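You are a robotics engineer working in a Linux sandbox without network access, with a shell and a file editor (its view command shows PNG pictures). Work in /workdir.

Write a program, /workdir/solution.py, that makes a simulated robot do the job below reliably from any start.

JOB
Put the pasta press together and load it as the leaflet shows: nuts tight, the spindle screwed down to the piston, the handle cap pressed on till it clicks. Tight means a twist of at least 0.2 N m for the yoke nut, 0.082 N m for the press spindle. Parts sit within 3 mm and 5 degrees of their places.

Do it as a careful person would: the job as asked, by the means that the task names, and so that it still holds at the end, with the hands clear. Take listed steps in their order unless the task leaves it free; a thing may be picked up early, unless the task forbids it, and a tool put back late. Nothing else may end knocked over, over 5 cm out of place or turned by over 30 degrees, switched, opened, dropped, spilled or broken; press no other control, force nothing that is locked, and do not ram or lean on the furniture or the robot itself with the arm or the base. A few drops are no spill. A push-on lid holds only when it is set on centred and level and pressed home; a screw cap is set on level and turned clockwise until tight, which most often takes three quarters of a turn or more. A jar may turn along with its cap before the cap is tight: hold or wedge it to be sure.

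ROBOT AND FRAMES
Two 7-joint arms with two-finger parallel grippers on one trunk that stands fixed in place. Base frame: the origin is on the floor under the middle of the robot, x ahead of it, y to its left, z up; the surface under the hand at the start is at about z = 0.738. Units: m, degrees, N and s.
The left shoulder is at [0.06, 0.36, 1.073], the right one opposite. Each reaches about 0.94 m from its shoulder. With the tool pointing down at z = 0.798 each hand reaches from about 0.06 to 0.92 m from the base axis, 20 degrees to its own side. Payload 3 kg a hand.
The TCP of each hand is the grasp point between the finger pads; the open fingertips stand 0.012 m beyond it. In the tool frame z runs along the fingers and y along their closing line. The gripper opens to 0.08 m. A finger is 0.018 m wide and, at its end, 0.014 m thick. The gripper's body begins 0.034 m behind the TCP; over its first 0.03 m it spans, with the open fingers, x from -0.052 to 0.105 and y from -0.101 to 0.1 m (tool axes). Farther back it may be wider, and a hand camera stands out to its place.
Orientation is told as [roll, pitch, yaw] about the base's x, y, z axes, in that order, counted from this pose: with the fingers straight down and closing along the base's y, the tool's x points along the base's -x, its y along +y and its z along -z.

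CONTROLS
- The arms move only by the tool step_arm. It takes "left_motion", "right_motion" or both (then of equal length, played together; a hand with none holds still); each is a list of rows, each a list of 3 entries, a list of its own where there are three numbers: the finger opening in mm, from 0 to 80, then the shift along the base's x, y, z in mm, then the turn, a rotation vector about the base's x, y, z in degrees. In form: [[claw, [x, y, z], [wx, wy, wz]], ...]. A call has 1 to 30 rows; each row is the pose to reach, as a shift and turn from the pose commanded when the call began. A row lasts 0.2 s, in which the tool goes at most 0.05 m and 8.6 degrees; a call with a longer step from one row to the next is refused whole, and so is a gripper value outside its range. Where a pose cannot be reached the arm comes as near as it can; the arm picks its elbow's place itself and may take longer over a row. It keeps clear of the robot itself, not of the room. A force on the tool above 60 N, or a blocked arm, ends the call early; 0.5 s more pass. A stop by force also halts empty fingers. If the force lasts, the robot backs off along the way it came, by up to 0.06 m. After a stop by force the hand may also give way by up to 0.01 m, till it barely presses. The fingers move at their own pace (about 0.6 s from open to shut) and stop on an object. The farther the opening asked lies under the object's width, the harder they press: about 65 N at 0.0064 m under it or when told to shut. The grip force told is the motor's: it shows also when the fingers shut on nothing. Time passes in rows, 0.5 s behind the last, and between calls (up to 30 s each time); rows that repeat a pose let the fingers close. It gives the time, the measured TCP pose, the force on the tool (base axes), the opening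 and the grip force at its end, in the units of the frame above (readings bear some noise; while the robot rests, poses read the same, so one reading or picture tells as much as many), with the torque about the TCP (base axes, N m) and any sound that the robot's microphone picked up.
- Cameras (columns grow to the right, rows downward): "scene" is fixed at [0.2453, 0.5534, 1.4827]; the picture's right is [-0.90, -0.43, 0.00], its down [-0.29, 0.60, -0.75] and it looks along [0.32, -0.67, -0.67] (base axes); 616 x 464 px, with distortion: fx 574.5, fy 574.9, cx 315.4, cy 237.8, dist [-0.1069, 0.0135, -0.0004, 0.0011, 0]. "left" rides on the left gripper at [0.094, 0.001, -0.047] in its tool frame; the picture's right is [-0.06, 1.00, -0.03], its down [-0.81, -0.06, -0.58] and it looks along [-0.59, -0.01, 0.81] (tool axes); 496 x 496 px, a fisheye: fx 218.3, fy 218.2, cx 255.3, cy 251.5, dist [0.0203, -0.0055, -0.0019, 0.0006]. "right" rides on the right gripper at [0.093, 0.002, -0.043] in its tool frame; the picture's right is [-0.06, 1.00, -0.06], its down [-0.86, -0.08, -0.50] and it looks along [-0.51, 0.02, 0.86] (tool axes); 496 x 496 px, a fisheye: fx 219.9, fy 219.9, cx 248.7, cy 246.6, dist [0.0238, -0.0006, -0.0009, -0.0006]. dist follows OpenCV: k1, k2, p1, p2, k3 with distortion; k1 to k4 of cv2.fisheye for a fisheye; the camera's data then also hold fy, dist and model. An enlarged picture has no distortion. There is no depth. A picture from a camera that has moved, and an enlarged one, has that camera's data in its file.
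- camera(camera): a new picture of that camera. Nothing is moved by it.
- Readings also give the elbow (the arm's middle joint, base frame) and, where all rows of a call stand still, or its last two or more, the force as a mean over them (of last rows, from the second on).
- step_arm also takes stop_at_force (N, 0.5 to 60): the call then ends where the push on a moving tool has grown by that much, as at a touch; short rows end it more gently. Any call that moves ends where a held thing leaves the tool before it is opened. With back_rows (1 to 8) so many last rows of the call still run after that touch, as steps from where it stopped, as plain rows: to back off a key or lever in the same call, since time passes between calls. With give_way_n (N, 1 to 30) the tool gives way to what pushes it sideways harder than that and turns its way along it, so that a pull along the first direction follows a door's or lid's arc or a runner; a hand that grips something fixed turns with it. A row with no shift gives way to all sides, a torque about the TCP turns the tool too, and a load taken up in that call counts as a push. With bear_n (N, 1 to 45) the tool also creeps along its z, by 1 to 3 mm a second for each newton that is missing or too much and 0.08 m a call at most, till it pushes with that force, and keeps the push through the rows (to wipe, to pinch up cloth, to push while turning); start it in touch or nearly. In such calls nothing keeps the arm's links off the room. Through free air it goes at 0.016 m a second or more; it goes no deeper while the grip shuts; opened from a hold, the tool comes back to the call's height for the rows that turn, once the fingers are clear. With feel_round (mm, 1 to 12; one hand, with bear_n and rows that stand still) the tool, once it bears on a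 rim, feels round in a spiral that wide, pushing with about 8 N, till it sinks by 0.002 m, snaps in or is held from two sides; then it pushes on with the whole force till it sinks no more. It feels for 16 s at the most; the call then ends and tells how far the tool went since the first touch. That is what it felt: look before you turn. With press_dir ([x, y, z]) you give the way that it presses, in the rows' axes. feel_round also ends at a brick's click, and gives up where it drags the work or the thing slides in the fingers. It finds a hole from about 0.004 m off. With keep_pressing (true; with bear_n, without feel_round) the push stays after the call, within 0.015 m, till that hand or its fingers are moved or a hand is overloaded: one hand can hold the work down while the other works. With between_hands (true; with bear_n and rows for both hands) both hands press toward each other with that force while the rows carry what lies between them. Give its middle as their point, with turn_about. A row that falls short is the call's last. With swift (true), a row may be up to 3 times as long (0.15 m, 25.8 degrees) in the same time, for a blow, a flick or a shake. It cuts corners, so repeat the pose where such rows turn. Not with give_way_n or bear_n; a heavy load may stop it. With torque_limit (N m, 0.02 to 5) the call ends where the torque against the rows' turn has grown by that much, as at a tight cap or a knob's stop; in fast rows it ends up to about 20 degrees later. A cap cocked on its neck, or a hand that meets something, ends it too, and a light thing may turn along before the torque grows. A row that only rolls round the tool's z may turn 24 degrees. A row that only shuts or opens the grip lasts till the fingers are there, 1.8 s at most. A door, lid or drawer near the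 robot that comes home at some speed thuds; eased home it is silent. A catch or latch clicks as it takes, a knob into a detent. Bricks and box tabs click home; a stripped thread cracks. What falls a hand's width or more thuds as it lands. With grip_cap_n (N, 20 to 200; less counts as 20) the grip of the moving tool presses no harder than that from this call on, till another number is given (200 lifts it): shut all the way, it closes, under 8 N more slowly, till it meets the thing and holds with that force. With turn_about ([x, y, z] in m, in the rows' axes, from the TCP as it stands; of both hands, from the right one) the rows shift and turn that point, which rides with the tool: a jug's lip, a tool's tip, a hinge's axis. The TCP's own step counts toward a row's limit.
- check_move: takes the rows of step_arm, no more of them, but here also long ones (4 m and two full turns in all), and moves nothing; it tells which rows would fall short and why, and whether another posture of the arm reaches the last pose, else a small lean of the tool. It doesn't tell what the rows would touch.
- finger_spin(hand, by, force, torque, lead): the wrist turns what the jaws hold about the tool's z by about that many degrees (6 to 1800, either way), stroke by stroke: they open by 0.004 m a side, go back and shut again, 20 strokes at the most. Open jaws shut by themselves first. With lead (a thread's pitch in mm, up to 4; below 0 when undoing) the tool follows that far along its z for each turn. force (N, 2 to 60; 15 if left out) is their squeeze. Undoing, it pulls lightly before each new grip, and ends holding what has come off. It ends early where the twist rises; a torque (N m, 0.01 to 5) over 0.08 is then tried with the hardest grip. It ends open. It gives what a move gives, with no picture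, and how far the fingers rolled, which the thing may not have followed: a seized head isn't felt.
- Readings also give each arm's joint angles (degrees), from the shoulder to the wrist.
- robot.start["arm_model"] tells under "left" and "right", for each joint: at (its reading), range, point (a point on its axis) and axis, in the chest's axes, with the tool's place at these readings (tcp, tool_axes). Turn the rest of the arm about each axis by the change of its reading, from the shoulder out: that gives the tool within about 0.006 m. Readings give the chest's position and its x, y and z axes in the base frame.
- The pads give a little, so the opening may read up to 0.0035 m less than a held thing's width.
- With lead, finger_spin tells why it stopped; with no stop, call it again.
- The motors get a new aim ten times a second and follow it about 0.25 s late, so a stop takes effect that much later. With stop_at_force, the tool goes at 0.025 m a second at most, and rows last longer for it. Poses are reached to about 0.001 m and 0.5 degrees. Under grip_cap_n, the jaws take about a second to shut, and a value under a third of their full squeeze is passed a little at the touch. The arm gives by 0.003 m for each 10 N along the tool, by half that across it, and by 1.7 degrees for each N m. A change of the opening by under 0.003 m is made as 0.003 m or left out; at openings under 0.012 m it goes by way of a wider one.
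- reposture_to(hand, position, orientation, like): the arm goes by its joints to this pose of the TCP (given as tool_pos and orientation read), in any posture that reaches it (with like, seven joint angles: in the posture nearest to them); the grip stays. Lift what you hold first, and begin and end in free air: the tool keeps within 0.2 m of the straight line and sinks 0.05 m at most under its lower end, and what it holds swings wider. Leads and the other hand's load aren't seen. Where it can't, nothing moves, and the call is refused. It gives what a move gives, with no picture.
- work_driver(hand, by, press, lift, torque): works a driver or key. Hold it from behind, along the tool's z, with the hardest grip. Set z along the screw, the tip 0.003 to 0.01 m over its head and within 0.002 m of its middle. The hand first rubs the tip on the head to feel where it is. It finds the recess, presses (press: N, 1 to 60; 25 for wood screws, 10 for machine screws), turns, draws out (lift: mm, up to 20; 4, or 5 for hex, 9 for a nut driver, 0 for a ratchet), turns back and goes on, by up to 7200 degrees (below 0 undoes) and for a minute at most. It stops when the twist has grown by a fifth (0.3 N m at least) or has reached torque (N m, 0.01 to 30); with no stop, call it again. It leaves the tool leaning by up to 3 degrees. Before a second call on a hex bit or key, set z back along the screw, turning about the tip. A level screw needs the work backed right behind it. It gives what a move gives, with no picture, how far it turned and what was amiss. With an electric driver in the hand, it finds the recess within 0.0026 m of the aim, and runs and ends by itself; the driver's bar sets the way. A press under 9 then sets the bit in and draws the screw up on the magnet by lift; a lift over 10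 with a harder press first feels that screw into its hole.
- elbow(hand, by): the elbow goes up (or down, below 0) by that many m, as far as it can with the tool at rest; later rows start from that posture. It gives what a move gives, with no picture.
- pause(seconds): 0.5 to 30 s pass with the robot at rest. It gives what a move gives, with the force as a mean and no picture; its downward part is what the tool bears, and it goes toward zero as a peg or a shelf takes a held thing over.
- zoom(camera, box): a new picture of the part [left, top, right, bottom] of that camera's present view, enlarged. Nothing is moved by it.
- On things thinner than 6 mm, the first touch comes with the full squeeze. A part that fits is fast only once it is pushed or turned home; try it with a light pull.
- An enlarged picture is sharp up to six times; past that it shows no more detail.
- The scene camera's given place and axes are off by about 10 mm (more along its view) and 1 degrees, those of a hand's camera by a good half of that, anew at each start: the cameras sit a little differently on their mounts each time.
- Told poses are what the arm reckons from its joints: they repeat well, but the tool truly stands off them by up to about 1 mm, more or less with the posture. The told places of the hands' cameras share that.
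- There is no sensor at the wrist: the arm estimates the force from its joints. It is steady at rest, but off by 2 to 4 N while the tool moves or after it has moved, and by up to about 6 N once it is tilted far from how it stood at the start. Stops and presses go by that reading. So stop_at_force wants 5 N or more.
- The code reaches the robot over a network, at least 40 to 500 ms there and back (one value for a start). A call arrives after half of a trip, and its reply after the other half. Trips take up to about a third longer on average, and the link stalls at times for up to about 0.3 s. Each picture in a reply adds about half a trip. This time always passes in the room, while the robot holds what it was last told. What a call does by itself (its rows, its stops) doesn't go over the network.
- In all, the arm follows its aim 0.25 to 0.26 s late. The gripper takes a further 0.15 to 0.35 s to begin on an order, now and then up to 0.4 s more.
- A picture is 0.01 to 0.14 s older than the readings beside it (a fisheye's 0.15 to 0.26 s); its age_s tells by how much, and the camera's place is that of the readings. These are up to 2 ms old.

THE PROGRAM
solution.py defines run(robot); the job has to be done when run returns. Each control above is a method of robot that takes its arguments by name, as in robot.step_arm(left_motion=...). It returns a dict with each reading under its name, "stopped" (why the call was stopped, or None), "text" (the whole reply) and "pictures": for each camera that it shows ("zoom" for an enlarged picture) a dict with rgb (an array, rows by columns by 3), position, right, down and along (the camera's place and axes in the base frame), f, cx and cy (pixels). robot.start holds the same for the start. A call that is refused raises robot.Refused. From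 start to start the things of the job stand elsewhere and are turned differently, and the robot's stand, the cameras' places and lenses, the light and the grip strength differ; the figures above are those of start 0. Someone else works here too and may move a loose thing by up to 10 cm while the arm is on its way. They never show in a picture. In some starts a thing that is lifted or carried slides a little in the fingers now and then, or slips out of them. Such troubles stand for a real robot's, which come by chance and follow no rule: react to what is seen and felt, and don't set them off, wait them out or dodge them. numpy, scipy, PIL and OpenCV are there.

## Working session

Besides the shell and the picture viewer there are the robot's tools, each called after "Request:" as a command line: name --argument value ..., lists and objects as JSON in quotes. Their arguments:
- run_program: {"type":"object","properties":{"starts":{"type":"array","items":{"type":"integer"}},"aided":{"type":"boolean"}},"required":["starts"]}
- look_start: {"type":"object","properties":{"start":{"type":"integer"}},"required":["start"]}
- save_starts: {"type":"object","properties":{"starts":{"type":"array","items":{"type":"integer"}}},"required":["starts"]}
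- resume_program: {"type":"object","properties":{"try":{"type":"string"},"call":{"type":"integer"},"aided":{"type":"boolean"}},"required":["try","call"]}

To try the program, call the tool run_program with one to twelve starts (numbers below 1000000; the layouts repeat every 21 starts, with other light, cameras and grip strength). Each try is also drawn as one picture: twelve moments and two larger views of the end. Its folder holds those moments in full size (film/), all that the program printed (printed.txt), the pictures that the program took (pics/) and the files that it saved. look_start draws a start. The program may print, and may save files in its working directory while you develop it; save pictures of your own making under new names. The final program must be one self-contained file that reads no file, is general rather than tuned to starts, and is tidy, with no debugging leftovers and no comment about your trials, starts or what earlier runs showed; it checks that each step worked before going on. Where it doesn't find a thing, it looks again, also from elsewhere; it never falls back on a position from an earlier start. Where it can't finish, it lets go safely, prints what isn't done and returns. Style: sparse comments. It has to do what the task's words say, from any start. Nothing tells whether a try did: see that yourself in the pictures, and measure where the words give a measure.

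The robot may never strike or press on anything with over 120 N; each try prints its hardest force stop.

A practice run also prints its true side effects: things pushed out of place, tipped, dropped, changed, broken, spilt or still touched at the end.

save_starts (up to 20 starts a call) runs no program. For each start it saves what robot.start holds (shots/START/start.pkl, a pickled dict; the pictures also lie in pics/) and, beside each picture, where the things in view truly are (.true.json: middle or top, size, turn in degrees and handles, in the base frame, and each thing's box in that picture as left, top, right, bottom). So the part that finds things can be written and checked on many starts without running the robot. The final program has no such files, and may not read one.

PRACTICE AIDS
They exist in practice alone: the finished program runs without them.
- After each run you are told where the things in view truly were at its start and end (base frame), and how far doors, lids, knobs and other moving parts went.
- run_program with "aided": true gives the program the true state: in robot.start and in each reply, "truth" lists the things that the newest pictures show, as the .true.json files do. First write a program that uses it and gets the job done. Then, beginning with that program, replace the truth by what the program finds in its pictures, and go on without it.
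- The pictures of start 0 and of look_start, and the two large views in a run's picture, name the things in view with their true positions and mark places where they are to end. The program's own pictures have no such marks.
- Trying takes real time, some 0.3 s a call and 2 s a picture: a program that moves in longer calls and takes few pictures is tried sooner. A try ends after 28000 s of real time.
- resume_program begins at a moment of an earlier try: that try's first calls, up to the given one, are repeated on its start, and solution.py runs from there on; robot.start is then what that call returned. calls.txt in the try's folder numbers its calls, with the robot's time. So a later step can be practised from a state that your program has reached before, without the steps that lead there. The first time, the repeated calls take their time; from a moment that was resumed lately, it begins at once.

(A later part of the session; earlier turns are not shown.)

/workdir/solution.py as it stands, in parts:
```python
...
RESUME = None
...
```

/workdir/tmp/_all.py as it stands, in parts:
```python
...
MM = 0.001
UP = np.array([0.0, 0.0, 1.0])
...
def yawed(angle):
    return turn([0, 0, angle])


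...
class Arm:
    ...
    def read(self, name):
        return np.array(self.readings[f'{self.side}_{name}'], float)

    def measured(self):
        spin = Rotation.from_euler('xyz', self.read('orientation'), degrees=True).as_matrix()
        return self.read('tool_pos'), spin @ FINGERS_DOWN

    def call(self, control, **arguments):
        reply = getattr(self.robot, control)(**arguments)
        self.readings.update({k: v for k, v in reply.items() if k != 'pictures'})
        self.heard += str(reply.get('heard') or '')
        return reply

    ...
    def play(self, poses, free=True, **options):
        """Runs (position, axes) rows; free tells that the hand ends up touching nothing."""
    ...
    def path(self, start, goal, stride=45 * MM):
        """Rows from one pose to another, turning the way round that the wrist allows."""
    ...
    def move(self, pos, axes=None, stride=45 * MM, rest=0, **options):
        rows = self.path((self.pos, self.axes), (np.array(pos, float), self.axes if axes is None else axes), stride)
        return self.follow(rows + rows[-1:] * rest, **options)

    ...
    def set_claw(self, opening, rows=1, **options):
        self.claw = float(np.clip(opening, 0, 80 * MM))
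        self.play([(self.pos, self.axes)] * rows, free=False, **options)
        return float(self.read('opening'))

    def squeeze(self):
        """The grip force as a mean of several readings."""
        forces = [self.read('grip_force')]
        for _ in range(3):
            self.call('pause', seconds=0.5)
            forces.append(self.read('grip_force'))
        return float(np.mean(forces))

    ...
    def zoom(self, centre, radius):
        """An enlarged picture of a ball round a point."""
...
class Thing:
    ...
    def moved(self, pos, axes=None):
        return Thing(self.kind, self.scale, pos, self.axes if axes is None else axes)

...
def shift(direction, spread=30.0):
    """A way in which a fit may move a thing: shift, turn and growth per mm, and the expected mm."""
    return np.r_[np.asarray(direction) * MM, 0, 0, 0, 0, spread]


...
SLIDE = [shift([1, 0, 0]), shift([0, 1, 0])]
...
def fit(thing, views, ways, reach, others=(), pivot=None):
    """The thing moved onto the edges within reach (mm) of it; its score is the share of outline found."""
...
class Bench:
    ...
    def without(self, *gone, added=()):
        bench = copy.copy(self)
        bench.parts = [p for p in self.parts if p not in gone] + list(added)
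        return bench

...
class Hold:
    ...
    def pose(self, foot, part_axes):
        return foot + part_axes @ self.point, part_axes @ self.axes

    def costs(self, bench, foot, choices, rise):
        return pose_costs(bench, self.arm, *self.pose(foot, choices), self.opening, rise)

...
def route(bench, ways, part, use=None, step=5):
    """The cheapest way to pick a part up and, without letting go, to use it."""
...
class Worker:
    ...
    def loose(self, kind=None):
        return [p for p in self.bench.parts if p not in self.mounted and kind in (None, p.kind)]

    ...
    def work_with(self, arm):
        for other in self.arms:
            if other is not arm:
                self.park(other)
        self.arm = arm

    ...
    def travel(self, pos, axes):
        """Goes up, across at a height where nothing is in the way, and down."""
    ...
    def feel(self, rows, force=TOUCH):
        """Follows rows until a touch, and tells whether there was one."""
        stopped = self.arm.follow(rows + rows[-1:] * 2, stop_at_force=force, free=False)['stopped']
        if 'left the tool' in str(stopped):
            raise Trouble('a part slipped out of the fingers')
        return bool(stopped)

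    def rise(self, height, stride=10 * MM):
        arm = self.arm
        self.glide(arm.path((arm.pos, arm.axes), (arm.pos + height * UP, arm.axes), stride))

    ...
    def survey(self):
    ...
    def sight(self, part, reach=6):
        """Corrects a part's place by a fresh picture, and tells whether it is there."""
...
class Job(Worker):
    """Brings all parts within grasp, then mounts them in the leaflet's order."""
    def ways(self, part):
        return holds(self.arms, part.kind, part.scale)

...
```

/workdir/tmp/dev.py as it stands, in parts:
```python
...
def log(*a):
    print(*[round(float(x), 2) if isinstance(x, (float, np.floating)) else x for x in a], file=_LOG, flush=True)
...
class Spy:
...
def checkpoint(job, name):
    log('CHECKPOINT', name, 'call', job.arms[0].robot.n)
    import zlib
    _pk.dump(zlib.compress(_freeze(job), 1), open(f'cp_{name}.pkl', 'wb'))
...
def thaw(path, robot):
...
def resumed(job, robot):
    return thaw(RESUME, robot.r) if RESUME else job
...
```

```bash
cd /workdir
cat > tmp/x5.py <<'EOF'
def run(robot):
    job = Job(Spy(robot)); job.survey()
    d = job.loose('dough')[0]
    way = route(job.bench.without(d), job.ways(d), d); hold, arm = way.hold, way.hold.arm
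    log('PICK dough', way.cost, arm.side, hold.tilt, hold.width / MM)
    job.work_with(arm); d.axes = way.taken
    above = UP * (d.shape.height * d.scale - hold.point[2] + 20 * MM)
    pos, axes = hold.pose(d.pos, d.axes); job.travel(pos + above, axes)
    for under in (2.0, 3.0, 4.0, 5.0) * 3:
        if not job.sight(d): break
        pos, axes = hold.pose(d.pos, d.axes)
        arm.claw = hold.width - under * MM
        arm.move(pos + above, axes, rest=5); o0 = float(arm.read('opening'))
        t = job.feel(arm.path((arm.pos, arm.axes), (pos, axes), 1.5 * MM), 12)
        f = arm.read('contact_force'); g0 = arm.squeeze(); o1 = float(arm.read('opening')); dz = arm.measured()[0][2] - pos[2]
        low = arm.pos.copy()
        r = arm.move(arm.pos + 25 * MM * UP, stride=4 * MM)
        g1 = arm.squeeze()
        seen = max((fit(d.moved(d.pos + h * MM * UP), [arm.zoom(d.middle + 20 * MM * UP, 0.06)], SLIDE + [shift(UP)], 4) for h in (25,)), key=lambda t: t.score)
        log('DOUGH', under, 'free', (hold.width - o0) / MM, 'on', (hold.width - o1) / MM, 'touch', t, dz / MM, f, 'g', g0, g1, bool(r['stopped']), (seen.pos - d.pos) / MM, seen.score)
        arm.move(low + 1 * MM * UP, stride=4 * MM, rest=2)
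        arm.set_claw(hold.opening, rows=4); job.rise(above[2] + 10 * MM)
EOF
tmp/build "" "" tmp/x5.py
```

```text
(no output)
```

Request:
run_program --starts '[1,6,7,15]'

```text
start 1: the program ran to its end; ended at 447 s after 287 calls; force stops 0; side effects: none; picture: runs/031_start1/film.png
truly, at the start (base frame, m): bronze die middle [0.5, -0.269, 0.746], turned -131.0 degrees; press barrel middle [0.912, 0.114, 0.786], turned -143.0 degrees; roll of stiff dough middle [0.674, 0.139, 0.772], turned -152.0 degrees; press piston middle [0.754, 0.023, 0.756], turned 110.0 degrees; press pillar middle [0.737, -0.249, 0.813], turned 84.0 degrees; press pillar middle [0.75, -0.286, 0.813], turned -13.0 degrees; press yoke middle [0.505, -0.129, 0.751], turned -50.0 degrees; press handle middle [0.599, -0.357, 0.746], turned 67.0 degrees; yoke nut middle [0.557, 0.108, 0.746], turned -110.0 degrees; yoke nut middle [0.605, -0.463, 0.746], turned -139.0 degrees; press spindle middle [0.711, -0.332, 0.809], turned -160.0 degrees; handle cap middle [0.521, -0.324, 0.748], turned -177.0 degrees
truly, at the end (base frame, m): bronze die middle [0.5, -0.269, 0.746], turned -131.0 degrees; press barrel middle [0.912, 0.114, 0.786], turned -143.0 degrees; roll of stiff dough middle [0.672, 0.14, 0.772], turned -158.0 degrees; press piston middle [0.754, 0.023, 0.756], turned 110.0 degrees; press pillar middle [0.737, -0.249, 0.813], turned 84.0 degrees; press pillar middle [0.75, -0.286, 0.813], turned -13.0 degrees; press yoke middle [0.505, -0.129, 0.751], turned -50.0 degrees; press handle middle [0.599, -0.357, 0.746], turned 67.0 degrees; yoke nut middle [0.557, 0.108, 0.746], turned -110.0 degrees; yoke nut middle [0.605, -0.463, 0.746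], turned -139.0 degrees; press spindle middle [0.711, -0.332, 0.809], turned -160.0 degrees; handle cap middle [0.521, -0.324, 0.748], turned -177.0 degrees; sauce pot lid middle [0.61, 0.192, 0.752], turned -111.0 degrees; hard cheese cube middle [0.812, 0.2, 0.759], turned -64.0 degrees; hard cheese cube middle [0.79, 0.248, 0.759], turned -72.0 degrees; cheese board middle [0.79, 0.248, 0.743], turned -66.0 degrees

start 6: the program ran to its end; ended at 317 s after 184 calls; force stops 0; side effects: none; picture: runs/031_start6/film.png
truly, at the start (base frame, m): bronze die middle [0.545, 0.331, 0.741], turned 157.0 degrees; press barrel middle [0.519, 0.224, 0.782], turned -1.0 degrees; roll of stiff dough middle [0.391, 0.381, 0.767], turned -79.0 degrees; press piston middle [0.657, 0.353, 0.751], turned -71.0 degrees; press pillar middle [0.679, -0.052, 0.81], turned 91.0 degrees; press pillar middle [0.666, -0.09, 0.81], turned 4.0 degrees; press yoke middle [0.536, -0.119, 0.746], turned -96.0 degrees; press handle middle [0.749, 0.337, 0.741], turned 77.0 degrees; yoke nut middle [0.532, 0.145, 0.741], turned 1.0 degrees; yoke nut middle [0.733, 0.095, 0.741], turned 101.0 degrees; press spindle middle [0.678, -0.158, 0.805], turned -33.0 degrees; sauce pot lid middle [0.547, 0.49, 0.747], turned -130.0 degrees; hard cheese cube middle [0.698, 0.471, 0.752], turned -71.0 degrees; hard cheese cube middle [0.684, 0.516, 0.752], turned -79.0 degrees; cheese board middle [0.684, 0.516, 0.737], turned -73.0 degrees; hard cheese cube middle [0.67, 0.562, 0.752], turned -69.0 degrees
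truly, at the end (base frame, m): bronze die middle [0.545, 0.331, 0.741], turned 157.0 degrees; press barrel middle [0.519, 0.224, 0.782], turned -1.0 degrees; roll of stiff dough middle [0.408, 0.378, 0.767], turned -75.0 degrees; press piston middle [0.657, 0.353, 0.751], turned -71.0 degrees; press pillar middle [0.679, -0.052, 0.81], turned 91.0 degrees; press pillar middle [0.666, -0.09, 0.81], turned 4.0 degrees; press yoke middle [0.536, -0.119, 0.746], turned -96.0 degrees; press handle middle [0.749, 0.337, 0.741], turned 77.0 degrees; yoke nut middle [0.532, 0.145, 0.741], turned 1.0 degrees; yoke nut middle [0.733, 0.095, 0.741], turned 101.0 degrees; press spindle middle [0.678, -0.158, 0.805], turned -33.0 degrees; sauce pot lid middle [0.547, 0.49, 0.747], turned -130.0 degrees; sauce pot middle [0.487, 0.594, 0.754], turned -75.0 degrees; hard cheese cube middle [0.698, 0.471, 0.752], turned -71.0 degrees; hard cheese cube middle [0.684, 0.516, 0.752], turned -79.0 degrees; cheese board middle [0.684, 0.516, 0.737], turned -73.0 degrees

start 7: the program ran to its end; ended at 431 s after 287 calls; force stops 0; side effects: none; picture: runs/031_start7/film.png
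truly, at the start (base frame, m): bronze die middle [0.807, -0.349, 0.739], turned 169.0 degrees; press barrel middle [0.577, 0.144, 0.78], turned 1.0 degrees; roll of stiff dough middle [0.556, 0.295, 0.765], turned 64.0 degrees; press piston middle [0.616, 0.035, 0.75], turned 144.0 degrees; press pillar middle [0.762, -0.282, 0.808], turned 163.0 degrees; press pillar middle [0.72, -0.294, 0.808], turned -87.0 degrees; press yoke middle [0.579, -0.331, 0.744], turned -99.0 degrees; press handle middle [0.776, -0.04, 0.739], turned -119.0 degrees; yoke nut middle [0.604, -0.114, 0.739], turned 9.0 degrees; yoke nut middle [0.462, -0.143, 0.739], turned 149.0 degrees; press spindle middle [0.691, -0.352, 0.803], turned -74.0 degrees; handle cap middle [0.519, -0.089, 0.741], turned -32.0 degrees; peg board middle [0.73, -0.308, 0.752], turned -131.0 degrees
truly, at the end (base frame, m): bronze die middle [0.807, -0.349, 0.739], turned 169.0 degrees; press barrel middle [0.577, 0.144, 0.78], turned 1.0 degrees; roll of stiff dough middle [0.553, 0.293, 0.766], turned 73.0 degrees; press piston middle [0.616, 0.035, 0.75], turned 144.0 degrees; press pillar middle [0.762, -0.282, 0.808], turned 163.0 degrees; press pillar middle [0.72, -0.294, 0.808], turned -87.0 degrees; press yoke middle [0.579, -0.331, 0.744], turned -99.0 degrees; press handle middle [0.776, -0.04, 0.739], turned -119.0 degrees; yoke nut middle [0.604, -0.114, 0.739], turned 9.0 degrees; yoke nut middle [0.462, -0.143, 0.739], turned 149.0 degrees; press spindle middle [0.691, -0.352, 0.803], turned -74.0 degrees; handle cap middle [0.519, -0.089, 0.741], turned -32.0 degrees; sauce pot lid middle [0.664, 0.278, 0.745], turned -108.0 degrees; sauce pot middle [0.655, 0.416, 0.751], turned -77.0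 degrees; hard cheese cube middle [0.767, 0.292, 0.75], turned -95.0 degrees; hard cheese cube middle [0.766, 0.343, 0.75], turned -85.0 degrees

start 15: the program ran to its end; ended at 459 s after 281 calls; force stops 0; side effects: none; picture: runs/031_start15/film.png
truly, at the start (base frame, m): bronze die middle [0.505, -0.163, 0.751], turned -24.0 degrees; press barrel middle [0.504, 0.022, 0.792], turned 148.0 degrees; roll of stiff dough middle [0.613, 0.343, 0.778], turned 41.0 degrees; press piston middle [0.612, 0.245, 0.762], turned 18.0 degrees; press pillar middle [0.709, -0.053, 0.82], turned -122.0 degrees; press pillar middle [0.713, -0.146, 0.82], turned -57.0 degrees; press yoke middle [0.577, -0.114, 0.756], turned 166.0 degrees; press handle middle [0.47, 0.19, 0.751], turned -112.0 degrees; yoke nut middle [0.836, 0.032, 0.751], turned -167.0 degrees; yoke nut middle [0.867, -0.027, 0.751], turned 78.0 degrees; press spindle middle [0.73, -0.184, 0.815], turned 85.0 degrees; handle cap middle [0.797, 0.191, 0.753], turned 141.0 degrees; peg board middle [0.723, -0.126, 0.764], turned -83.0 degrees
truly, at the end (base frame, m): bronze die middle [0.505, -0.163, 0.751], turned -24.0 degrees; press barrel middle [0.504, 0.022, 0.792], turned 148.0 degrees; roll of stiff dough middle [0.614, 0.343, 0.778], turned 34.0 degrees; press piston middle [0.612, 0.245, 0.762], turned 18.0 degrees; press pillar middle [0.709, -0.053, 0.82], turned -122.0 degrees; press pillar middle [0.713, -0.146, 0.82], turned -57.0 degrees; press yoke middle [0.577, -0.114, 0.756], turned 166.0 degrees; press handle middle [0.47, 0.19, 0.751], turned -112.0 degrees; yoke nut middle [0.836, 0.032, 0.751], turned -167.0 degrees; yoke nut middle [0.867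, -0.027, 0.751], turned 78.0 degrees; press spindle middle [0.73, -0.184, 0.815], turned 85.0 degrees; handle cap middle [0.797, 0.191, 0.753], turned 141.0 degrees; hard cheese cube middle [0.702, 0.426, 0.764], turned -105.0 degrees; sauce pot lid middle [0.545, 0.453, 0.758], turned -101.0 degrees; hard cheese cube middle [0.715, 0.471, 0.764], turned -113.0 degrees; cheese board middle [0.715, 0.471, 0.749], turned -107.0 degrees
```

```bash
cd /workdir; for s in 1 6 7 15; do echo "== $s"; grep "DOUGH\|PICK" runs/031_start$s/log.txt | sed 's/  */ /g' | cut -c1-130; done; grep "sight" runs/031_start6/log.txt
```

```text
== 1
PICK dough 2.09 left 0 36.56
DOUGH 2.0 free 2.66 on 2.26 touch True 16.64 [-2.1 -0.5 1.5] g 0.45 0.05 False [-0.78 0.07 30.58] 0.23
DOUGH 3.0 free 3.46 on 3.06 touch True 16.54 [-2.4 -0.5 0.8] g 1.8 0.05 False [-0.1 -1.54 29.24] 0.25
DOUGH 4.0 free 4.16 on 4.16 touch True 17.74 [-0.1 -0.4 0.7] g 0.85 0.05 False [-0.82 -0.41 23.95] 0.2
DOUGH 5.0 free 5.36 on 4.96 touch True 17.34 [-1.4 0.2 1.5] g 1.75 0.1 False [-1.48 0.22 24.18] 0.22
DOUGH 2.0 free 2.26 on 2.26 touch True 14.64 [-0.1 -0.6 -1.3] g 1.48 0.92 False [-2.5 -2.15 23.92] 0.47
DOUGH 3.0 free 3.06 on 2.66 touch True 16.44 [0.4 0.8 1.7] g 1.68 0.03 False [-0.6 0.3 30.05] 0.25
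DOUGH 4.0 free 3.76 on 3.76 touch True 16.74 [-0.7 0. 2.3] g 1.38 0.05 False [-1.32 0.09 29.66] 0.26
DOUGH 5.0 free 4.96 on 4.56 touch True 18.04 [-1. -0.6 2.8] g 0.38 0.08 False [-0.06 -0.34 25.49] 0.22
DOUGH 2.0 free 1.86 on 1.86 touch False -0.56 [-1.6 0.2 2.2] g 2.52 3.43 False [-2.22 -2.04 20.23] 0.48
DOUGH 3.0 free 3.06 on 3.06 touch True 14.24 [ 0. -0.8 -0.9] g 1.7 1.85 False [-2.99 -3.5 22.4 ] 0.4
DOUGH 4.0 free 4.16 on 3.76 touch True 16.74 [-0.4 -1.6 1.9] g 1.1 0.0 False [ 0.12 -1.59 24.13] 0.21
DOUGH 5.0 free 4.96 on 4.56 touch True 17.34 [-0.2 -0.4 1.9] g 1.45 0.05 False [-0.59 -0.64 24.65] 0.22
== 6
PICK dough 3.43 left 0 37.34
DOUGH 2.0 free 2.14 on 2.14 touch True 16.45 [-0.3 0.4 1.9] g 0.28 0.0 False [ 0.26 -0.98 21.53] 0.23
DOUGH 3.0 free 3.04 on 3.04 touch True 16.85 [ 1. -0.1 2.3] g 0.23 0.05 False [-0.15 -1.23 21.24] 0.23
DOUGH 4.0 free 4.04 on 4.04 touch True 16.45 [-3. 1.6 3.6] g 1.0 0.1 False [ 1.46 0.38 21.78] 0.23
DOUGH 5.0 free 5.04 on 4.54 touch True 16.45 [-1.4 0.3 6.5] g 1.58 0.1 False [-1.11 -2.37 20.05] 0.23
DOUGH 2.0 free 1.84 on 1.64 touch False 0.25 [ 0.8 -0.4 0.5] g 1.52 2.42 False [ 1.97 -2.31 18.96] 0.5
DOUGH 3.0 free 2.54 on 3.54 touch True 16.65 [ 0.9 -1.1 1.1] g 0.03 0.08 False [-3.6 3.62 23.74] 0.08
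== 7
PICK dough 2.04 left 0 37.27
DOUGH 2.0 free 1.77 on 1.47 touch True 14.68 [ 0.6 -0.1 -1.2] g 6.45 0.05 False [-1.35 -4.02 20.74] 0.25
DOUGH 3.0 free 2.57 on 2.97 touch True 14.18 [0.3 0.4 0. ] g 1.1 1.2 False [-0.95 -5.79 21.87] 0.34
DOUGH 4.0 free 3.87 on 3.87 touch True 16.78 [ 0.7 -0.3 1.8] g 0.75 0.03 False [-0.51 -4.45 21.02] 0.26
DOUGH 5.0 free 4.97 on 4.47 touch True 16.58 [-0.2 0.2 2. ] g 1.62 0.1 False [-0.12 -5.22 21.27] 0.26
DOUGH 2.0 free 1.87 on 1.47 touch True 10.38 [1.4 0.3 0. ] g 0.35 0.08 False [-1.01 -5.17 20.07] 0.26
DOUGH 3.0 free 3.47 on 3.27 touch True 16.38 [ 0.4 -0.2 2. ] g 0.68 0.1 False [-1.71 -5.48 20.75] 0.26
DOUGH 4.0 free 4.37 on 4.17 touch True 16.48 [-0.7 0.7 2.4] g 0.85 0.05 False [-1.35 -4.45 20.76] 0.26
DOUGH 5.0 free 5.37 on 5.37 touch True 16.98 [ 0.3 -0.5 1.8] g 0.3 0.0 False [-0.06 -5.26 21.12] 0.25
DOUGH 2.0 free 2.37 on 2.07 touch False 0.38 [0.1 0.6 0.5] g 1.07 1.23 False [-0.33 -2.38 23.08] 0.39
DOUGH 3.0 free 3.07 on 2.67 touch True 15.08 [ 0.7 0.2 -0.2] g 1.0 0.12 False [-2.34 -5.64 20.37] 0.25
DOUGH 4.0 free 3.87 on 3.77 touch True 16.48 [-0.1 0.3 0.7] g 0.55 0.1 False [-1.05 -5.87 21.56] 0.25
DOUGH 5.0 free 4.97 on 4.67 touch True 16.28 [-0.3 1.1 0.8] g 1.12 0.05 False [-1.34 -6.4 19.74] 0.26
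== 15
PICK dough 1.84 left 0 36.93
DOUGH 2.0 free 2.43 on 2.13 touch True 14.99 [ 0.2 1.4 -0.6] g 1.23 1.23 False [ 3.02 -3.11 23.53] 0.41
DOUGH 3.0 free 3.13 on 2.93 touch True 17.29 [ 0.3 -2.6 3.9] g 1.08 0.08 False [ 0.69 -0.6 21.88] 0.24
DOUGH 4.0 free 3.93 on 3.63 touch True 17.39 [ 0.6 -1.7 3.9] g 1.32 0.05 False [ 0.13 -0.11 22.68] 0.24
DOUGH 5.0 free 4.63 on 4.83 touch True 18.19 [ 1.4 -1.1 2.1] g 1.38 0.08 False [ 0.46 -0.12 22.02] 0.23
DOUGH 2.0 free 2.03 on 1.73 touch False 0.19 [1.3 1.4 1.8] g 1.6 3.08 False [ 0.39 -0.73 19.81] 0.55
DOUGH 3.0 free 2.73 on 2.63 touch True 17.09 [ 1.1 -0.6 3.5] g 0.65 0.05 False [ 0.4 -0.44 22.19] 0.23
DOUGH 4.0 free 3.83 on 4.03 touch True 17.29 [ 1.7 -0.3 0.6] g 1.1 0.08 False [ 1.31 -1.27 21.38] 0.24
DOUGH 5.0 free 5.13 on 4.83 touch True 17.99 [ 0.9 -1.7 3.6] g 1.47 0.03 False [ 0.35 -0.43 22.95] 0.23
DOUGH 2.0 free 2.03 on 1.83 touch False -0.11 [ 1.6 -1.1 1.4] g 1.2 2.88 False [ 0.35 -0.9 21.91] 0.52
DOUGH 3.0 free 3.53 on 3.13 touch True 17.19 [0.7 0. 1.9] g 1.55 0.12 False [ 0.39 -0.43 21.83] 0.23
DOUGH 4.0 free 4.43 on 3.93 touch True 17.19 [ 1.7 -1.2 2.6] g 2.0 0.08 False [ 0.6 -0.02 22.15] 0.23
DOUGH 5.0 free 5.13 on 4.83 touch True 17.49 [ 1.6 -1.3 3.1] g 1.4 0.08 False [ 0.63 -0.23 21.85] 0.24
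sight dough [0.49 0.41] 0.0 0.61 1.2
sight dough [-0.44 -0.36] 0.0 0.58 1.19
sight dough [-0.94 -0.81] 0.0 0.59 1.24
sight dough [-0.01  0.08] 0.0 0.58 1.17
sight dough [-2.38 -3.51] 0.0 0.59 1.24
sight dough [-0.93 -1.91] 0.0 0.55 1.12
sight dough [3.05 5.93] 0.0 0.04 0.08
```

```bash
cd /workdir; grep -h DOUGH runs/030_start*/log.txt; tmp/dg 028 | cut -c1-420
```

```text
DOUGH 2.0 3.1/1.8 1.5/0.2 1.5/0.1 1.5/0.1 1.5/0.0 1.5/0.1 1.5/0.1 1.5/0.0 1.5/0.1 1.5/0.1 1.5/0.0 1.5/0.0
DOUGH 2.6 2.3/0.7 2.3/0.8 1.9/0.1 2.7/0.8 2.3/0.9 2.3/0.8 1.9/0.1 2.7/1.0 2.3/0.8 2.3/1.1 1.9/0.1 2.7/0.8
DOUGH 3.2 3.5/1.1 3.1/1.1 3.1/0.1 3.1/0.1 3.1/0.1 3.1/0.1 3.1/0.1 3.1/0.1 3.1/0.1 3.1/0.1 3.1/0.1 3.1/0.1
DOUGH 2.0 1.7/1.3 3.0/2.1L 1.7/1.2 2.0/0.4 1.8/0.7 1.7/0.5 1.7/0.3 1.7/0.5 1.7/0.1 1.7/0.1 1.7/0.1 1.7/0.0
DOUGH 2.6 2.6/1.0 2.7/0.8 2.6/0.9 2.4/0.9 2.2/0.5 2.2/0.1 2.2/0.1 2.2/0.0 2.2/0.1 2.2/0.0 2.2/0.1 2.2/0.1
DOUGH 3.2 3.1/1.1 3.0/0.6 2.9/0.8 2.1/0.1 2.9/0.9 2.9/0.2 2.9/0.4 2.9/0.1 2.9/0.1 2.9/0.0 2.9/0.1 2.9/0.2
DOUGH 2.0 2.2/1.4L 1.9/1.2L 1.7/1.1 3.6/2.6L 3.1/2.4L 1.9/1.1L 1.9/0.8 3.4/3.0L 2.2/1.2L 1.9/0.9L 1.7/1.0 3.4/2.2L
DOUGH 2.6 3.6/2.3L 2.4/1.9 4.1/3.4L 3.9/2.9L 2.6/1.8L 2.4/1.4 4.1/3.2L 3.9/3.0L 2.4/1.1L 2.4/1.8 3.6/2.2L 2.2/3.4
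DOUGH 3.2 2.6/3.5 2.9/3.5 4.6/3.5L 2.9/3.4L 2.9/1.7L 4.4/3.4L 2.9/3.5 4.6/3.5L 2.9/3.5 2.4/3.6L 3.6/2.9L 2.9/3.5
DOUGH 2.0 1.9/1.6L 1.7/1.1 3.4/2.6L 2.0/1.0L 1.7/0.9 3.5/2.8L 2.2/1.1L 1.9/1.1L 2.0/7.0L 1.8/0.5 1.7/0.8 1.7/0.0
DOUGH 2.6 2.5/1.0 2.3/1.0 1.4/0.1 2.6/0.2 2.4/0.8 2.2/0.9 2.2/0.2 2.2/0.1 2.2/0.1 2.2/0.1 2.2/0.0 2.2/0.0
DOUGH 3.2 2.9/1.2 5.0/1.9 4.9/2.1 5.0/2.2 2.0/0.1 5.0/2.5 5.0/2.5 5.0/2.0 5.0/2.2 5.0/2.2 2.0/0.1 5.0/2.1
1 w36.6 r0: [0.82 0.26] 35.7/33.5/1.6L 34.9/34.7/0.6 35.3/34.7/0.9L 35.3/35.1/1.1L 34.5/34.3/1.2L 33.7/33.1/2.3L 34.5/33.1/2.5L 33.7/32.8/2.2L 34.1/33.9/1.6L 34.5/33.1/2.4L 34.5/34.3/1.2L 33.7/33.5/1.9L 34.1/32.4/3.9L
3 w37.9 l40: [0.55 0.06] 36.5/36.3/1.0 35.9/35.7/1.3L 35.2/34.6/1.8 35.1/35.8/0.7 34.9/34.9/1.3 34.4/29.1/13.6L
3 w37.9 l40: [0.25 0.57] 36.5/36.5/1.3 36.1/36.1/1.7 35.6/34.3/2.0 35.8/35.9/2.1 35.4/34.2/1.7 35.7/34.3/2.5 35.8/35.7/1.6 35.3/34.1/1.5 35.6/35.6/1.3 34.9/35.2/1.6 34.5/33.9/2.5L 34.4/34.0/1.7L 34.5/34.0/2.4L 34.5/34.0/1.8L 34.4/33.9/2.0L 34.4/33.8/2.0 34.3/33.8/2.3 34.3/33.8/2.3 34.3/33.8/1.7 34.3/33.8/1.9
5 w36.6 l0: [0.08 0.3] 35.7/35.1/0.9 34.9/34.3/1.5L 33.7/33.1/3.0L 34.5/34.3/1.5 33.7/33.5/2.2L 34.1/32.8/3.6L
6 w37.4 l0: [0.62 -0.24] 35.5/36.0/0.1 35.5/35.0/0.3 34.5/34.0/0.8L 33.5/33.5/1.0L 33.0/32.0/3.0L 32.5/33.3/1.6 32.7/32.5/1.5L 32.0/26.0/17.2L
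6 w37.4 l0: [0.03 0.15] 35.5/36.0/0.0 34.5/35.0/0.1 34.5/34.0/0.1 33.5/33.0/0.1 32.5/32.0/0.8 32.7/32.3/0.3 31.7/31.5/1.3L 31.0/31.0/2.5 31.5/31.2/2.9 30.7/31.8/2.2 31.2/32.3/2.0 32.0/32.5/0.1 31.0/31.5/3.2L
7 w37.3 l0: [-0.2   0.57] 35.5/34.1/2.9 35.6/34.3/2.1 35.8/35.5/1.1L 36.1/35.8/1.2L 35.3/35.0/1.3L 35.6/35.4/0.9L 34.9/34.8/2.0L 34.3/32.3/5.3L 34.4/34.9/0.1 33.4/32.2/2.6 33.7/32.2/1.9 33.7/32.2/1.9 33.7/32.2/2.7 33.7/32.2/2.5 33.7/33.4/0.9L 33.9/33.7/0.7 33.1/33.0/1.0L 32.5/31.7/2.4L
7 w37.3 l0: [2.81 0.53] 36.2/35.8/0.0 35.2/34.9/0.5 34.4/34.1/0.8 33.7/33.4/0.8L 32.8/32.8/1.4 32.2/31.3/3.5L
10 w35.9 l0: [-0.58 -0.57] 34.6/34.2/0.7L 34.7/34.6/0.7 34.0/33.8/1.7L 33.3/32.6/2.5L 32.9/32.6/2.4L 33.1/32.9/1.7L 33.5/33.5/2.0L 32.9/32.2/2.9L
11 w36.5 l0: [-0.25 -0.09] 35.4/35.2/0.4 33.6/34.3/1.9 33.9/33.7/2.2L 34.3/34.0/1.6L 33.6/32.6/2.5L 34.3/34.0/2.2L 33.6/33.0/3.1L 33.4/32.6/3.2L
12 w35.7 l0: [0.09 -0.69] 34.4/34.4/1.4 34.1/33.9/1.6L 33.3/32.5/2.1 34.1/33.9/1.9 33.6/33.6/1.5 33.0/32.5/2.3L 33.0/32.8/3.8L
12 w35.7 l0: [0.34 -0.07] 34.4/34.2/0.7L 33.6/33.6/1.2 33.0/33.0/1.6 32.5/32.8/1.8L 32.2/32.5/2.2L 31.9/31.9/1.6L 31.3/26.6/15.7L
15 w36.9 l0: [0.06 -0.34] 35.3/33.8/2.3 35.3/33.9/2.3 35.4/35.2/1.3 35.7/35.4/0.9 34.9/34.7/2.0L 34.2/34.8/0.1 33.3/31.9/2.4 33.4/31.9/2.5 33.4/31.9/2.0 33.4/31.9/2.9 33.4/31.9/2.1 33.4/31.9/2.0 33.4/31.9/2.0 33.4/31.9/2.0 33.4/31.9/2.6 33.4/31.9/1.8 33.4/31.8/2.1 33.3/34.0/0.4
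17 w37.4 r0: [0.47 0.31] 36.3/36.0/0.8 35.3/35.0/1.7L 34.6/34.3/2.2L 34.9/34.3/2.5L 34.9/33.8/3.0L 35.3/35.0/1.9 34.6/33.8/3.0L 34.4/33.6/2.3L 34.1/33.4/3.0L
18 w36.0 l-20: [0.28 -0.59] 34.5/34.3/1.0 33.7/33.0/1.8 34.5/34.3/1.7 34.0/33.8/1.3L 33.2/33.3/1.7L 33.7/33.8/2.1L 33.2/32.5/2.5L 33.2/32.5/2.7L 34.0/33.8/1.3 33.2/33.3/1.7 32.7/33.0/2.5L 33.5/33.5/1.9 32.9/32.5/2.6L 32.9/33.0/2.3L 33.5/33.3/2.0L 33.7/33.5/1.5L 33.2/34.1/1.4 33.5/33.5/2.1 33.2/32.8/2.8L
```

```bash
cd /workdir && for s in 1 3 5 6 7 10 11 12 13 15 17 18; do python - $s <<'EOF'
import sys,re,numpy as np
L=[l.split() for l in open(f'/workdir/runs/028_start{sys.argv[1]}/calls.txt')]
L=[l for l in L if l[0].isdigit()]
d=[float(b[1])-float(a[1]) for a,b in zip(L,L[1:]) if b[3]=='pause' and a[3]=='pause']
print(sys.argv[1], round(np.median(d),2), end=' | ')
EOF
done
cat > tmp/x5.py <<'EOF'
def run(robot):
    job = resumed(Job(Spy(robot)), Spy(robot)) if not RESUME else thaw(RESUME, robot)
    if not job.bench:
        job.survey()
        d = job.loose('dough')[0]
        way = route(job.bench.without(d), job.ways(d), d); hold, arm = way.hold, way.hold.arm
        job.work_with(arm); d.axes = way.taken
        pos, axes = hold.pose(d.pos, d.axes); job.travel(pos + 0.045 * UP, axes); job.sight(d)
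        pos, axes = hold.pose(d.pos, d.axes); arm.move(pos + 0.045 * UP, axes, rest=3); arm.move(pos, axes, stride=5 * MM, rest=3)
        job.hold = hold; checkpoint(job, 'at')
    arm, hold = job.arm, job.hold
    r = robot.check_move(**{arm.side + '_motion': [[80, [0, 0, 0], [0, 0, 0]]]})
    log('KEYS', list(r))
    poll = (lambda: robot.check_move(**{arm.side + '_motion': [[80, [0, 0, 0], [0, 0, 0]]]})) if arm.side + '_opening' in r else (lambda: robot.zoom(camera='scene', box=[0, 0, 300, 300]))
    log('KEYS', list(poll()))
    for k, under in enumerate((1.2, 1.2, 2.0, 2.0, 2.0, 2.0, 3.0, 3.0, 3.0, 4.0, 4.0)):
        t0 = robot.step_arm(**{arm.side + '_motion': [[80, [0, 0, 0], [0, 0, 0]]] * 3})['clock']
        r = robot.step_arm(**{arm.side + '_motion': [[hold.width / MM - under, [0, 0, 1.1 * (-1) ** k], [0, 0, 0]]]})
        seq = [r] + [poll() for _ in range(10)]
        log('DOUGH', under, *[f"{q['clock'] - t0:.2f}:{(hold.width - q[arm.side + '_opening']) / MM:.1f}/{q[arm.side + '_grip_force']:.1f}" for q in seq], bool(r['stopped']))
EOF
tmp/build "" "" tmp/x5.py
```

```text
1 1.2 | 3 1.3 | 5 1.1 | 6 1.2 | 7 1.1 | 10 1.2 | 11 1.5 | 12 1.2 | 13 1.1 | 15 1.2 | 17 1.3 | 18 1.2 | 
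```

Request:
run_program --starts '[7,1]'

```text
start 7: the program crashed; ended at 166 s after 106 calls; force stops 0; side effects: press dough is still touched; picture: runs/032_start7/film.png
truly, at the start (base frame, m): bronze die middle [0.807, -0.349, 0.739], turned 169.0 degrees; press barrel middle [0.577, 0.144, 0.78], turned 1.0 degrees; roll of stiff dough middle [0.556, 0.295, 0.765], turned 64.0 degrees; press piston middle [0.616, 0.035, 0.75], turned 144.0 degrees; press pillar middle [0.762, -0.282, 0.808], turned 163.0 degrees; press pillar middle [0.72, -0.294, 0.808], turned -87.0 degrees; press yoke middle [0.579, -0.331, 0.744], turned -99.0 degrees; press handle middle [0.776, -0.04, 0.739], turned -119.0 degrees; yoke nut middle [0.604, -0.114, 0.739], turned 9.0 degrees; yoke nut middle [0.462, -0.143, 0.739], turned 149.0 degrees; press spindle middle [0.691, -0.352, 0.803], turned -74.0 degrees; handle cap middle [0.519, -0.089, 0.741], turned -32.0 degrees; peg board middle [0.73, -0.308, 0.752], turned -131.0 degrees
truly, at the end (base frame, m): bronze die middle [0.807, -0.349, 0.739], turned 169.0 degrees; press barrel middle [0.577, 0.144, 0.78], turned 1.0 degrees; roll of stiff dough middle [0.556, 0.295, 0.765], turned 64.0 degrees; press piston middle [0.616, 0.035, 0.75], turned 144.0 degrees; press pillar middle [0.762, -0.282, 0.808], turned 163.0 degrees; press pillar middle [0.72, -0.294, 0.808], turned -87.0 degrees; press yoke middle [0.579, -0.331, 0.744], turned -99.0 degrees; press handle middle [0.776, -0.04, 0.739], turned -119.0 degrees; yoke nut middle [0.604, -0.114, 0.739], turned 9.0 degrees; yoke nut middle [0.462, -0.143, 0.739], turned 149.0 degrees; press spindle middle [0.691, -0.352, 0.803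], turned -74.0 degrees; handle cap middle [0.519, -0.089, 0.741], turned -32.0 degrees; sauce pot lid middle [0.664, 0.278, 0.745], turned -108.0 degrees; sauce pot middle [0.655, 0.416, 0.751], turned -77.0 degrees; hard cheese cube middle [0.767, 0.292, 0.75], turned -95.0 degrees; cheese board middle [0.767, 0.292, 0.736], turned -89.0 degrees
Traceback (most recent call last):
  File "solution.py", line 2000, in run
    log('DOUGH', under, *[f"{q['clock'] - t0:.2f}:{(hold.width - q[arm.side + '_opening']) / MM:.1f}/{q[arm.side + '_grip_force']:.1f}" for q in seq], bool(r['stopped']))
                             ~^^^^^^^^^
KeyError: 'clock'

start 1: the program crashed; ended at 172 s after 107 calls; force stops 0; side effects: press dough is still touched; picture: runs/032_start1/film.png
truly, at the start (base frame, m): bronze die middle [0.5, -0.269, 0.746], turned -131.0 degrees; press barrel middle [0.912, 0.114, 0.786], turned -143.0 degrees; roll of stiff dough middle [0.674, 0.139, 0.772], turned -152.0 degrees; press piston middle [0.754, 0.023, 0.756], turned 110.0 degrees; press pillar middle [0.737, -0.249, 0.813], turned 84.0 degrees; press pillar middle [0.75, -0.286, 0.813], turned -13.0 degrees; press yoke middle [0.505, -0.129, 0.751], turned -50.0 degrees; press handle middle [0.599, -0.357, 0.746], turned 67.0 degrees; yoke nut middle [0.557, 0.108, 0.746], turned -110.0 degrees; yoke nut middle [0.605, -0.463, 0.746], turned -139.0 degrees; press spindle middle [0.711, -0.332, 0.809], turned -160.0 degrees; handle cap middle [0.521, -0.324, 0.748], turned -177.0 degrees
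truly, at the end (base frame, m): bronze die middle [0.5, -0.269, 0.746], turned -131.0 degrees; press barrel middle [0.912, 0.114, 0.786], turned -143.0 degrees; roll of stiff dough middle [0.673, 0.139, 0.772], turned -152.0 degrees; press piston middle [0.754, 0.023, 0.756], turned 110.0 degrees; press pillar middle [0.737, -0.249, 0.813], turned 84.0 degrees; press pillar middle [0.75, -0.286, 0.813], turned -13.0 degrees; press yoke middle [0.505, -0.129, 0.751], turned -50.0 degrees; press handle middle [0.599, -0.357, 0.746], turned 67.0 degrees; yoke nut middle [0.557, 0.108, 0.746], turned -110.0 degrees; yoke nut middle [0.605, -0.463, 0.746], turned -139.0 degrees; press spindle middle [0.711, -0.332, 0.809], turned -160.0 degrees; handle cap middle [0.521, -0.324, 0.748], turned -177.0 degrees; sauce pot lid middle [0.61, 0.192, 0.752], turned -111.0 degrees; hard cheese cube middle [0.812, 0.2, 0.759], turned -64.0 degrees; hard cheese cube middle [0.79, 0.248, 0.759], turned -72.0 degrees; cheese board middle [0.79, 0.248, 0.743], turned -66.0 degrees
Traceback (most recent call last):
  File "solution.py", line 2000, in run
    log('DOUGH', under, *[f"{q['clock'] - t0:.2f}:{(hold.width - q[arm.side + '_opening']) / MM:.1f}/{q[arm.side + '_grip_force']:.1f}" for q in seq], bool(r['stopped']))
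                             ~^^^^^^^^^
KeyError: 'clock'
```

```bash
cd /workdir && grep -h "KEYS" runs/032_start7/log.txt | cut -c1-200; grep -h "DOUGH" runs/032_start*/log.txt
```

```text
KEYS ['stopped', 'text', 'every row is in reach', 'pictures']
KEYS ['stopped', 'text', '1.42 times; it has an f, cx and cy of its own', 'pictures']
```

```bash
cd /workdir && python - <<'EOF'
s=open('tmp/x5.py').read()
s=s[:s.index("    r = robot.check_move")]+'''    k = 0
    for under in (2.0, 3.0, 4.0, 2.0):
        out = []
        for _ in range(8):
            k += 1
            robot.step_arm(**{arm.side + '_motion': [[80, [0, 0, 0], [0, 0, 0]]] * 3})
            r = robot.step_arm(**{arm.side + '_motion': [[hold.width / MM - under, [0, 0, 1.1 * (-1) ** k], [0, 0, 0]]]})
            _time.sleep(1.5)
            out.append(f"{r[arm.side + '_opening'] / MM:.0f}{'L' * bool(r['stopped'])}>" + '>'.join(f"{(hold.width - q[arm.side + '_opening']) / MM:.1f}/{q[arm.side + '_grip_force']:.1f}" for q in [robot.pause(seconds=0.5)]))
        log('DOUGH', under, *out)
    robot.step_arm(**{arm.side + '_motion': [[80, [0, 0, 0], [0, 0, 0]]] * 3})
'''
open('tmp/x5.py','w').write(s)
EOF
tmp/build "" "" tmp/x5.py
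```

```text
(no output)
```

Request:
run_program --starts '[7,1]'

```text
start 7: the program ran to its end; ended at 348 s after 188 calls; force stops 0; side effects: press dough broken; picture: runs/033_start7/film.png
truly, at the start (base frame, m): bronze die middle [0.807, -0.349, 0.739], turned 169.0 degrees; press barrel middle [0.577, 0.144, 0.78], turned 1.0 degrees; roll of stiff dough middle [0.556, 0.295, 0.765], turned 64.0 degrees; press piston middle [0.616, 0.035, 0.75], turned 144.0 degrees; press pillar middle [0.762, -0.282, 0.808], turned 163.0 degrees; press pillar middle [0.72, -0.294, 0.808], turned -87.0 degrees; press yoke middle [0.579, -0.331, 0.744], turned -99.0 degrees; press handle middle [0.776, -0.04, 0.739], turned -119.0 degrees; yoke nut middle [0.604, -0.114, 0.739], turned 9.0 degrees; yoke nut middle [0.462, -0.143, 0.739], turned 149.0 degrees; press spindle middle [0.691, -0.352, 0.803], turned -74.0 degrees; handle cap middle [0.519, -0.089, 0.741], turned -32.0 degrees; peg board middle [0.73, -0.308, 0.752], turned -131.0 degrees
truly, at the end (base frame, m): bronze die middle [0.807, -0.349, 0.739], turned 169.0 degrees; press barrel middle [0.577, 0.144, 0.78], turned 1.0 degrees; roll of stiff dough middle [0.555, 0.295, 0.765], turned 65.0 degrees; press piston middle [0.616, 0.035, 0.75], turned 144.0 degrees; press pillar middle [0.762, -0.282, 0.808], turned 163.0 degrees; press pillar middle [0.72, -0.294, 0.808], turned -87.0 degrees; press yoke middle [0.579, -0.331, 0.744], turned -99.0 degrees; press handle middle [0.776, -0.04, 0.739], turned -119.0 degrees; yoke nut middle [0.604, -0.114, 0.739], turned 9.0 degrees; yoke nut middle [0.462, -0.143, 0.739], turned 149.0 degrees; press spindle middle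 [0.691, -0.352, 0.803], turned -74.0 degrees; handle cap middle [0.519, -0.089, 0.741], turned -32.0 degrees; sauce pot lid middle [0.664, 0.278, 0.745], turned -108.0 degrees; sauce pot middle [0.655, 0.416, 0.751], turned -77.0 degrees; hard cheese cube middle [0.767, 0.292, 0.75], turned -95.0 degrees; cheese board middle [0.767, 0.292, 0.736], turned -89.0 degrees

start 1: the program ran to its end; ended at 358 s after 189 calls; force stops 0; side effects: press dough broken; picture: runs/033_start1/film.png
truly, at the start (base frame, m): bronze die middle [0.5, -0.269, 0.746], turned -131.0 degrees; press barrel middle [0.912, 0.114, 0.786], turned -143.0 degrees; roll of stiff dough middle [0.674, 0.139, 0.772], turned -152.0 degrees; press piston middle [0.754, 0.023, 0.756], turned 110.0 degrees; press pillar middle [0.737, -0.249, 0.813], turned 84.0 degrees; press pillar middle [0.75, -0.286, 0.813], turned -13.0 degrees; press yoke middle [0.505, -0.129, 0.751], turned -50.0 degrees; press handle middle [0.599, -0.357, 0.746], turned 67.0 degrees; yoke nut middle [0.557, 0.108, 0.746], turned -110.0 degrees; yoke nut middle [0.605, -0.463, 0.746], turned -139.0 degrees; press spindle middle [0.711, -0.332, 0.809], turned -160.0 degrees; handle cap middle [0.521, -0.324, 0.748], turned -177.0 degrees
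truly, at the end (base frame, m): bronze die middle [0.5, -0.269, 0.746], turned -131.0 degrees; press barrel middle [0.912, 0.114, 0.786], turned -143.0 degrees; roll of stiff dough middle [0.674, 0.139, 0.772], turned -154.0 degrees; press piston middle [0.754, 0.023, 0.756], turned 110.0 degrees; press pillar middle [0.737, -0.249, 0.813], turned 84.0 degrees; press pillar middle [0.75, -0.286, 0.813], turned -13.0 degrees; press yoke middle [0.505, -0.129, 0.751], turned -50.0 degrees; press handle middle [0.599, -0.357, 0.746], turned 67.0 degrees; yoke nut middle [0.557, 0.108, 0.746], turned -110.0 degrees; yoke nut middle [0.605, -0.463, 0.746], turned -139.0 degrees; press spindle middle [0.711, -0.332, 0.809], turned -160.0 degrees; handle cap middle [0.521, -0.324, 0.748], turned -177.0 degrees; sauce pot lid middle [0.61, 0.192, 0.752], turned -111.0 degrees; hard cheese cube middle [0.812, 0.2, 0.759], turned -64.0 degrees; hard cheese cube middle [0.79, 0.248, 0.759], turned -72.0 degrees; cheese board middle [0.79, 0.248, 0.743], turned -66.0 degrees
```

```bash
cd /workdir && grep -h "DOUGH" runs/033_start*/log.txt; grep CHECKP runs/033_start*/log.txt
```

```text
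DOUGH 2.0 34L>2.3/1.5 35>1.9/1.5 34>2.3/1.7 34L>3.1/2.2 34L>2.3/1.4 34L>2.3/1.0 34>3.1/2.2 28>1.9/0.3
DOUGH 3.0 34>3.1/0.9 33>3.5/1.1 34>3.1/1.3 27>3.1/0.2 34>3.1/0.6 34>2.7/0.1 34>2.7/0.0 34>3.1/0.2
DOUGH 4.0 32>4.2/0.5 31>5.8/2.8 33>3.8/0.9 32L>4.2/0.9 33>3.8/1.0 32>4.2/0.7 32>4.2/0.9 32>4.2/0.9
DOUGH 2.0 35>1.9/0.1 35>1.9/0.0 35>1.9/0.1 35>1.9/0.0 34>2.3/0.0 34>2.3/0.1 35>1.9/0.1 34>2.7/0.0
DOUGH 2.0 33L>1.9/0.0 36>1.6/0.1 35>1.7/0.0 36>1.6/0.0 35>1.9/0.4 35>1.9/0.4 35>1.8/0.8 35>2.2/0.6
DOUGH 3.0 34>2.8/0.7 34L>3.1/1.1 31>2.6/0.8 35>2.6/1.2 35>2.6/0.7 35>2.6/0.7 34>2.9/1.0 34>3.0/0.7
DOUGH 4.0 33>3.8/0.7 33L>4.2/1.0 33>3.8/0.5 33>3.8/0.4 32>5.4/2.5 32>5.4/2.4 32>5.4/2.5 32L>5.4/2.4
DOUGH 2.0 35>1.7/0.1 35>2.4/0.1 36>1.4/0.0 35>2.2/0.0 35>2.4/0.1 35>2.2/0.1 36>1.6/0.1 35>2.4/0.1
runs/033_start1/log.txt:CHECKPOINT at call 92
runs/033_start7/log.txt:CHECKPOINT at call 91
```

```bash
cd /workdir; cat > tmp/x5.py <<'EOF'
def run(robot):
    job = Job(Spy(robot)); job.survey()
    d = job.loose('dough')[0]
    way = route(job.bench.without(d), job.ways(d), d); hold, arm = way.hold, way.hold.arm
    job.work_with(arm)
    for yaw in (0, 90, 45, -45, 22, -68, 68, -22):
        ch = np.array([yawed(yaw + k) @ way.taken for k in (0, 180)])
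        c = hold.costs(job.bench.without(d), d.pos, ch, 0.04)
        if c.min() > 14: continue
        d.axes = ch[c.argmin()]
        pos, axes = hold.pose(d.pos, d.axes); job.travel(pos + 0.045 * UP, axes); job.sight(d)
        pos, axes = hold.pose(d.pos, d.axes); arm.claw = hold.opening; arm.move(pos + 0.045 * UP, axes, rest=3); arm.move(pos, axes, stride=5 * MM, rest=3)
        out = []
        for _ in range(4):
            arm.claw = hold.width - 2.1 * MM
            r = arm.play([(arm.pos, arm.axes)], free=False); o = float(arm.read('opening'))
            arm.call('pause', seconds=1.0)
            out.append(f"{(hold.width - o) / MM:.1f}{'L' * bool(r['stopped'])}>{(hold.width - float(arm.read('opening'))) / MM:.1f}/{float(arm.read('grip_force')):.1f}")
            arm.set_claw(hold.opening, rows=2)
        log('DOUGH', yaw, *out)
        job.rise(0.045)
EOF
tmp/build "" "" tmp/x5.py
```

```text
(no output)
```

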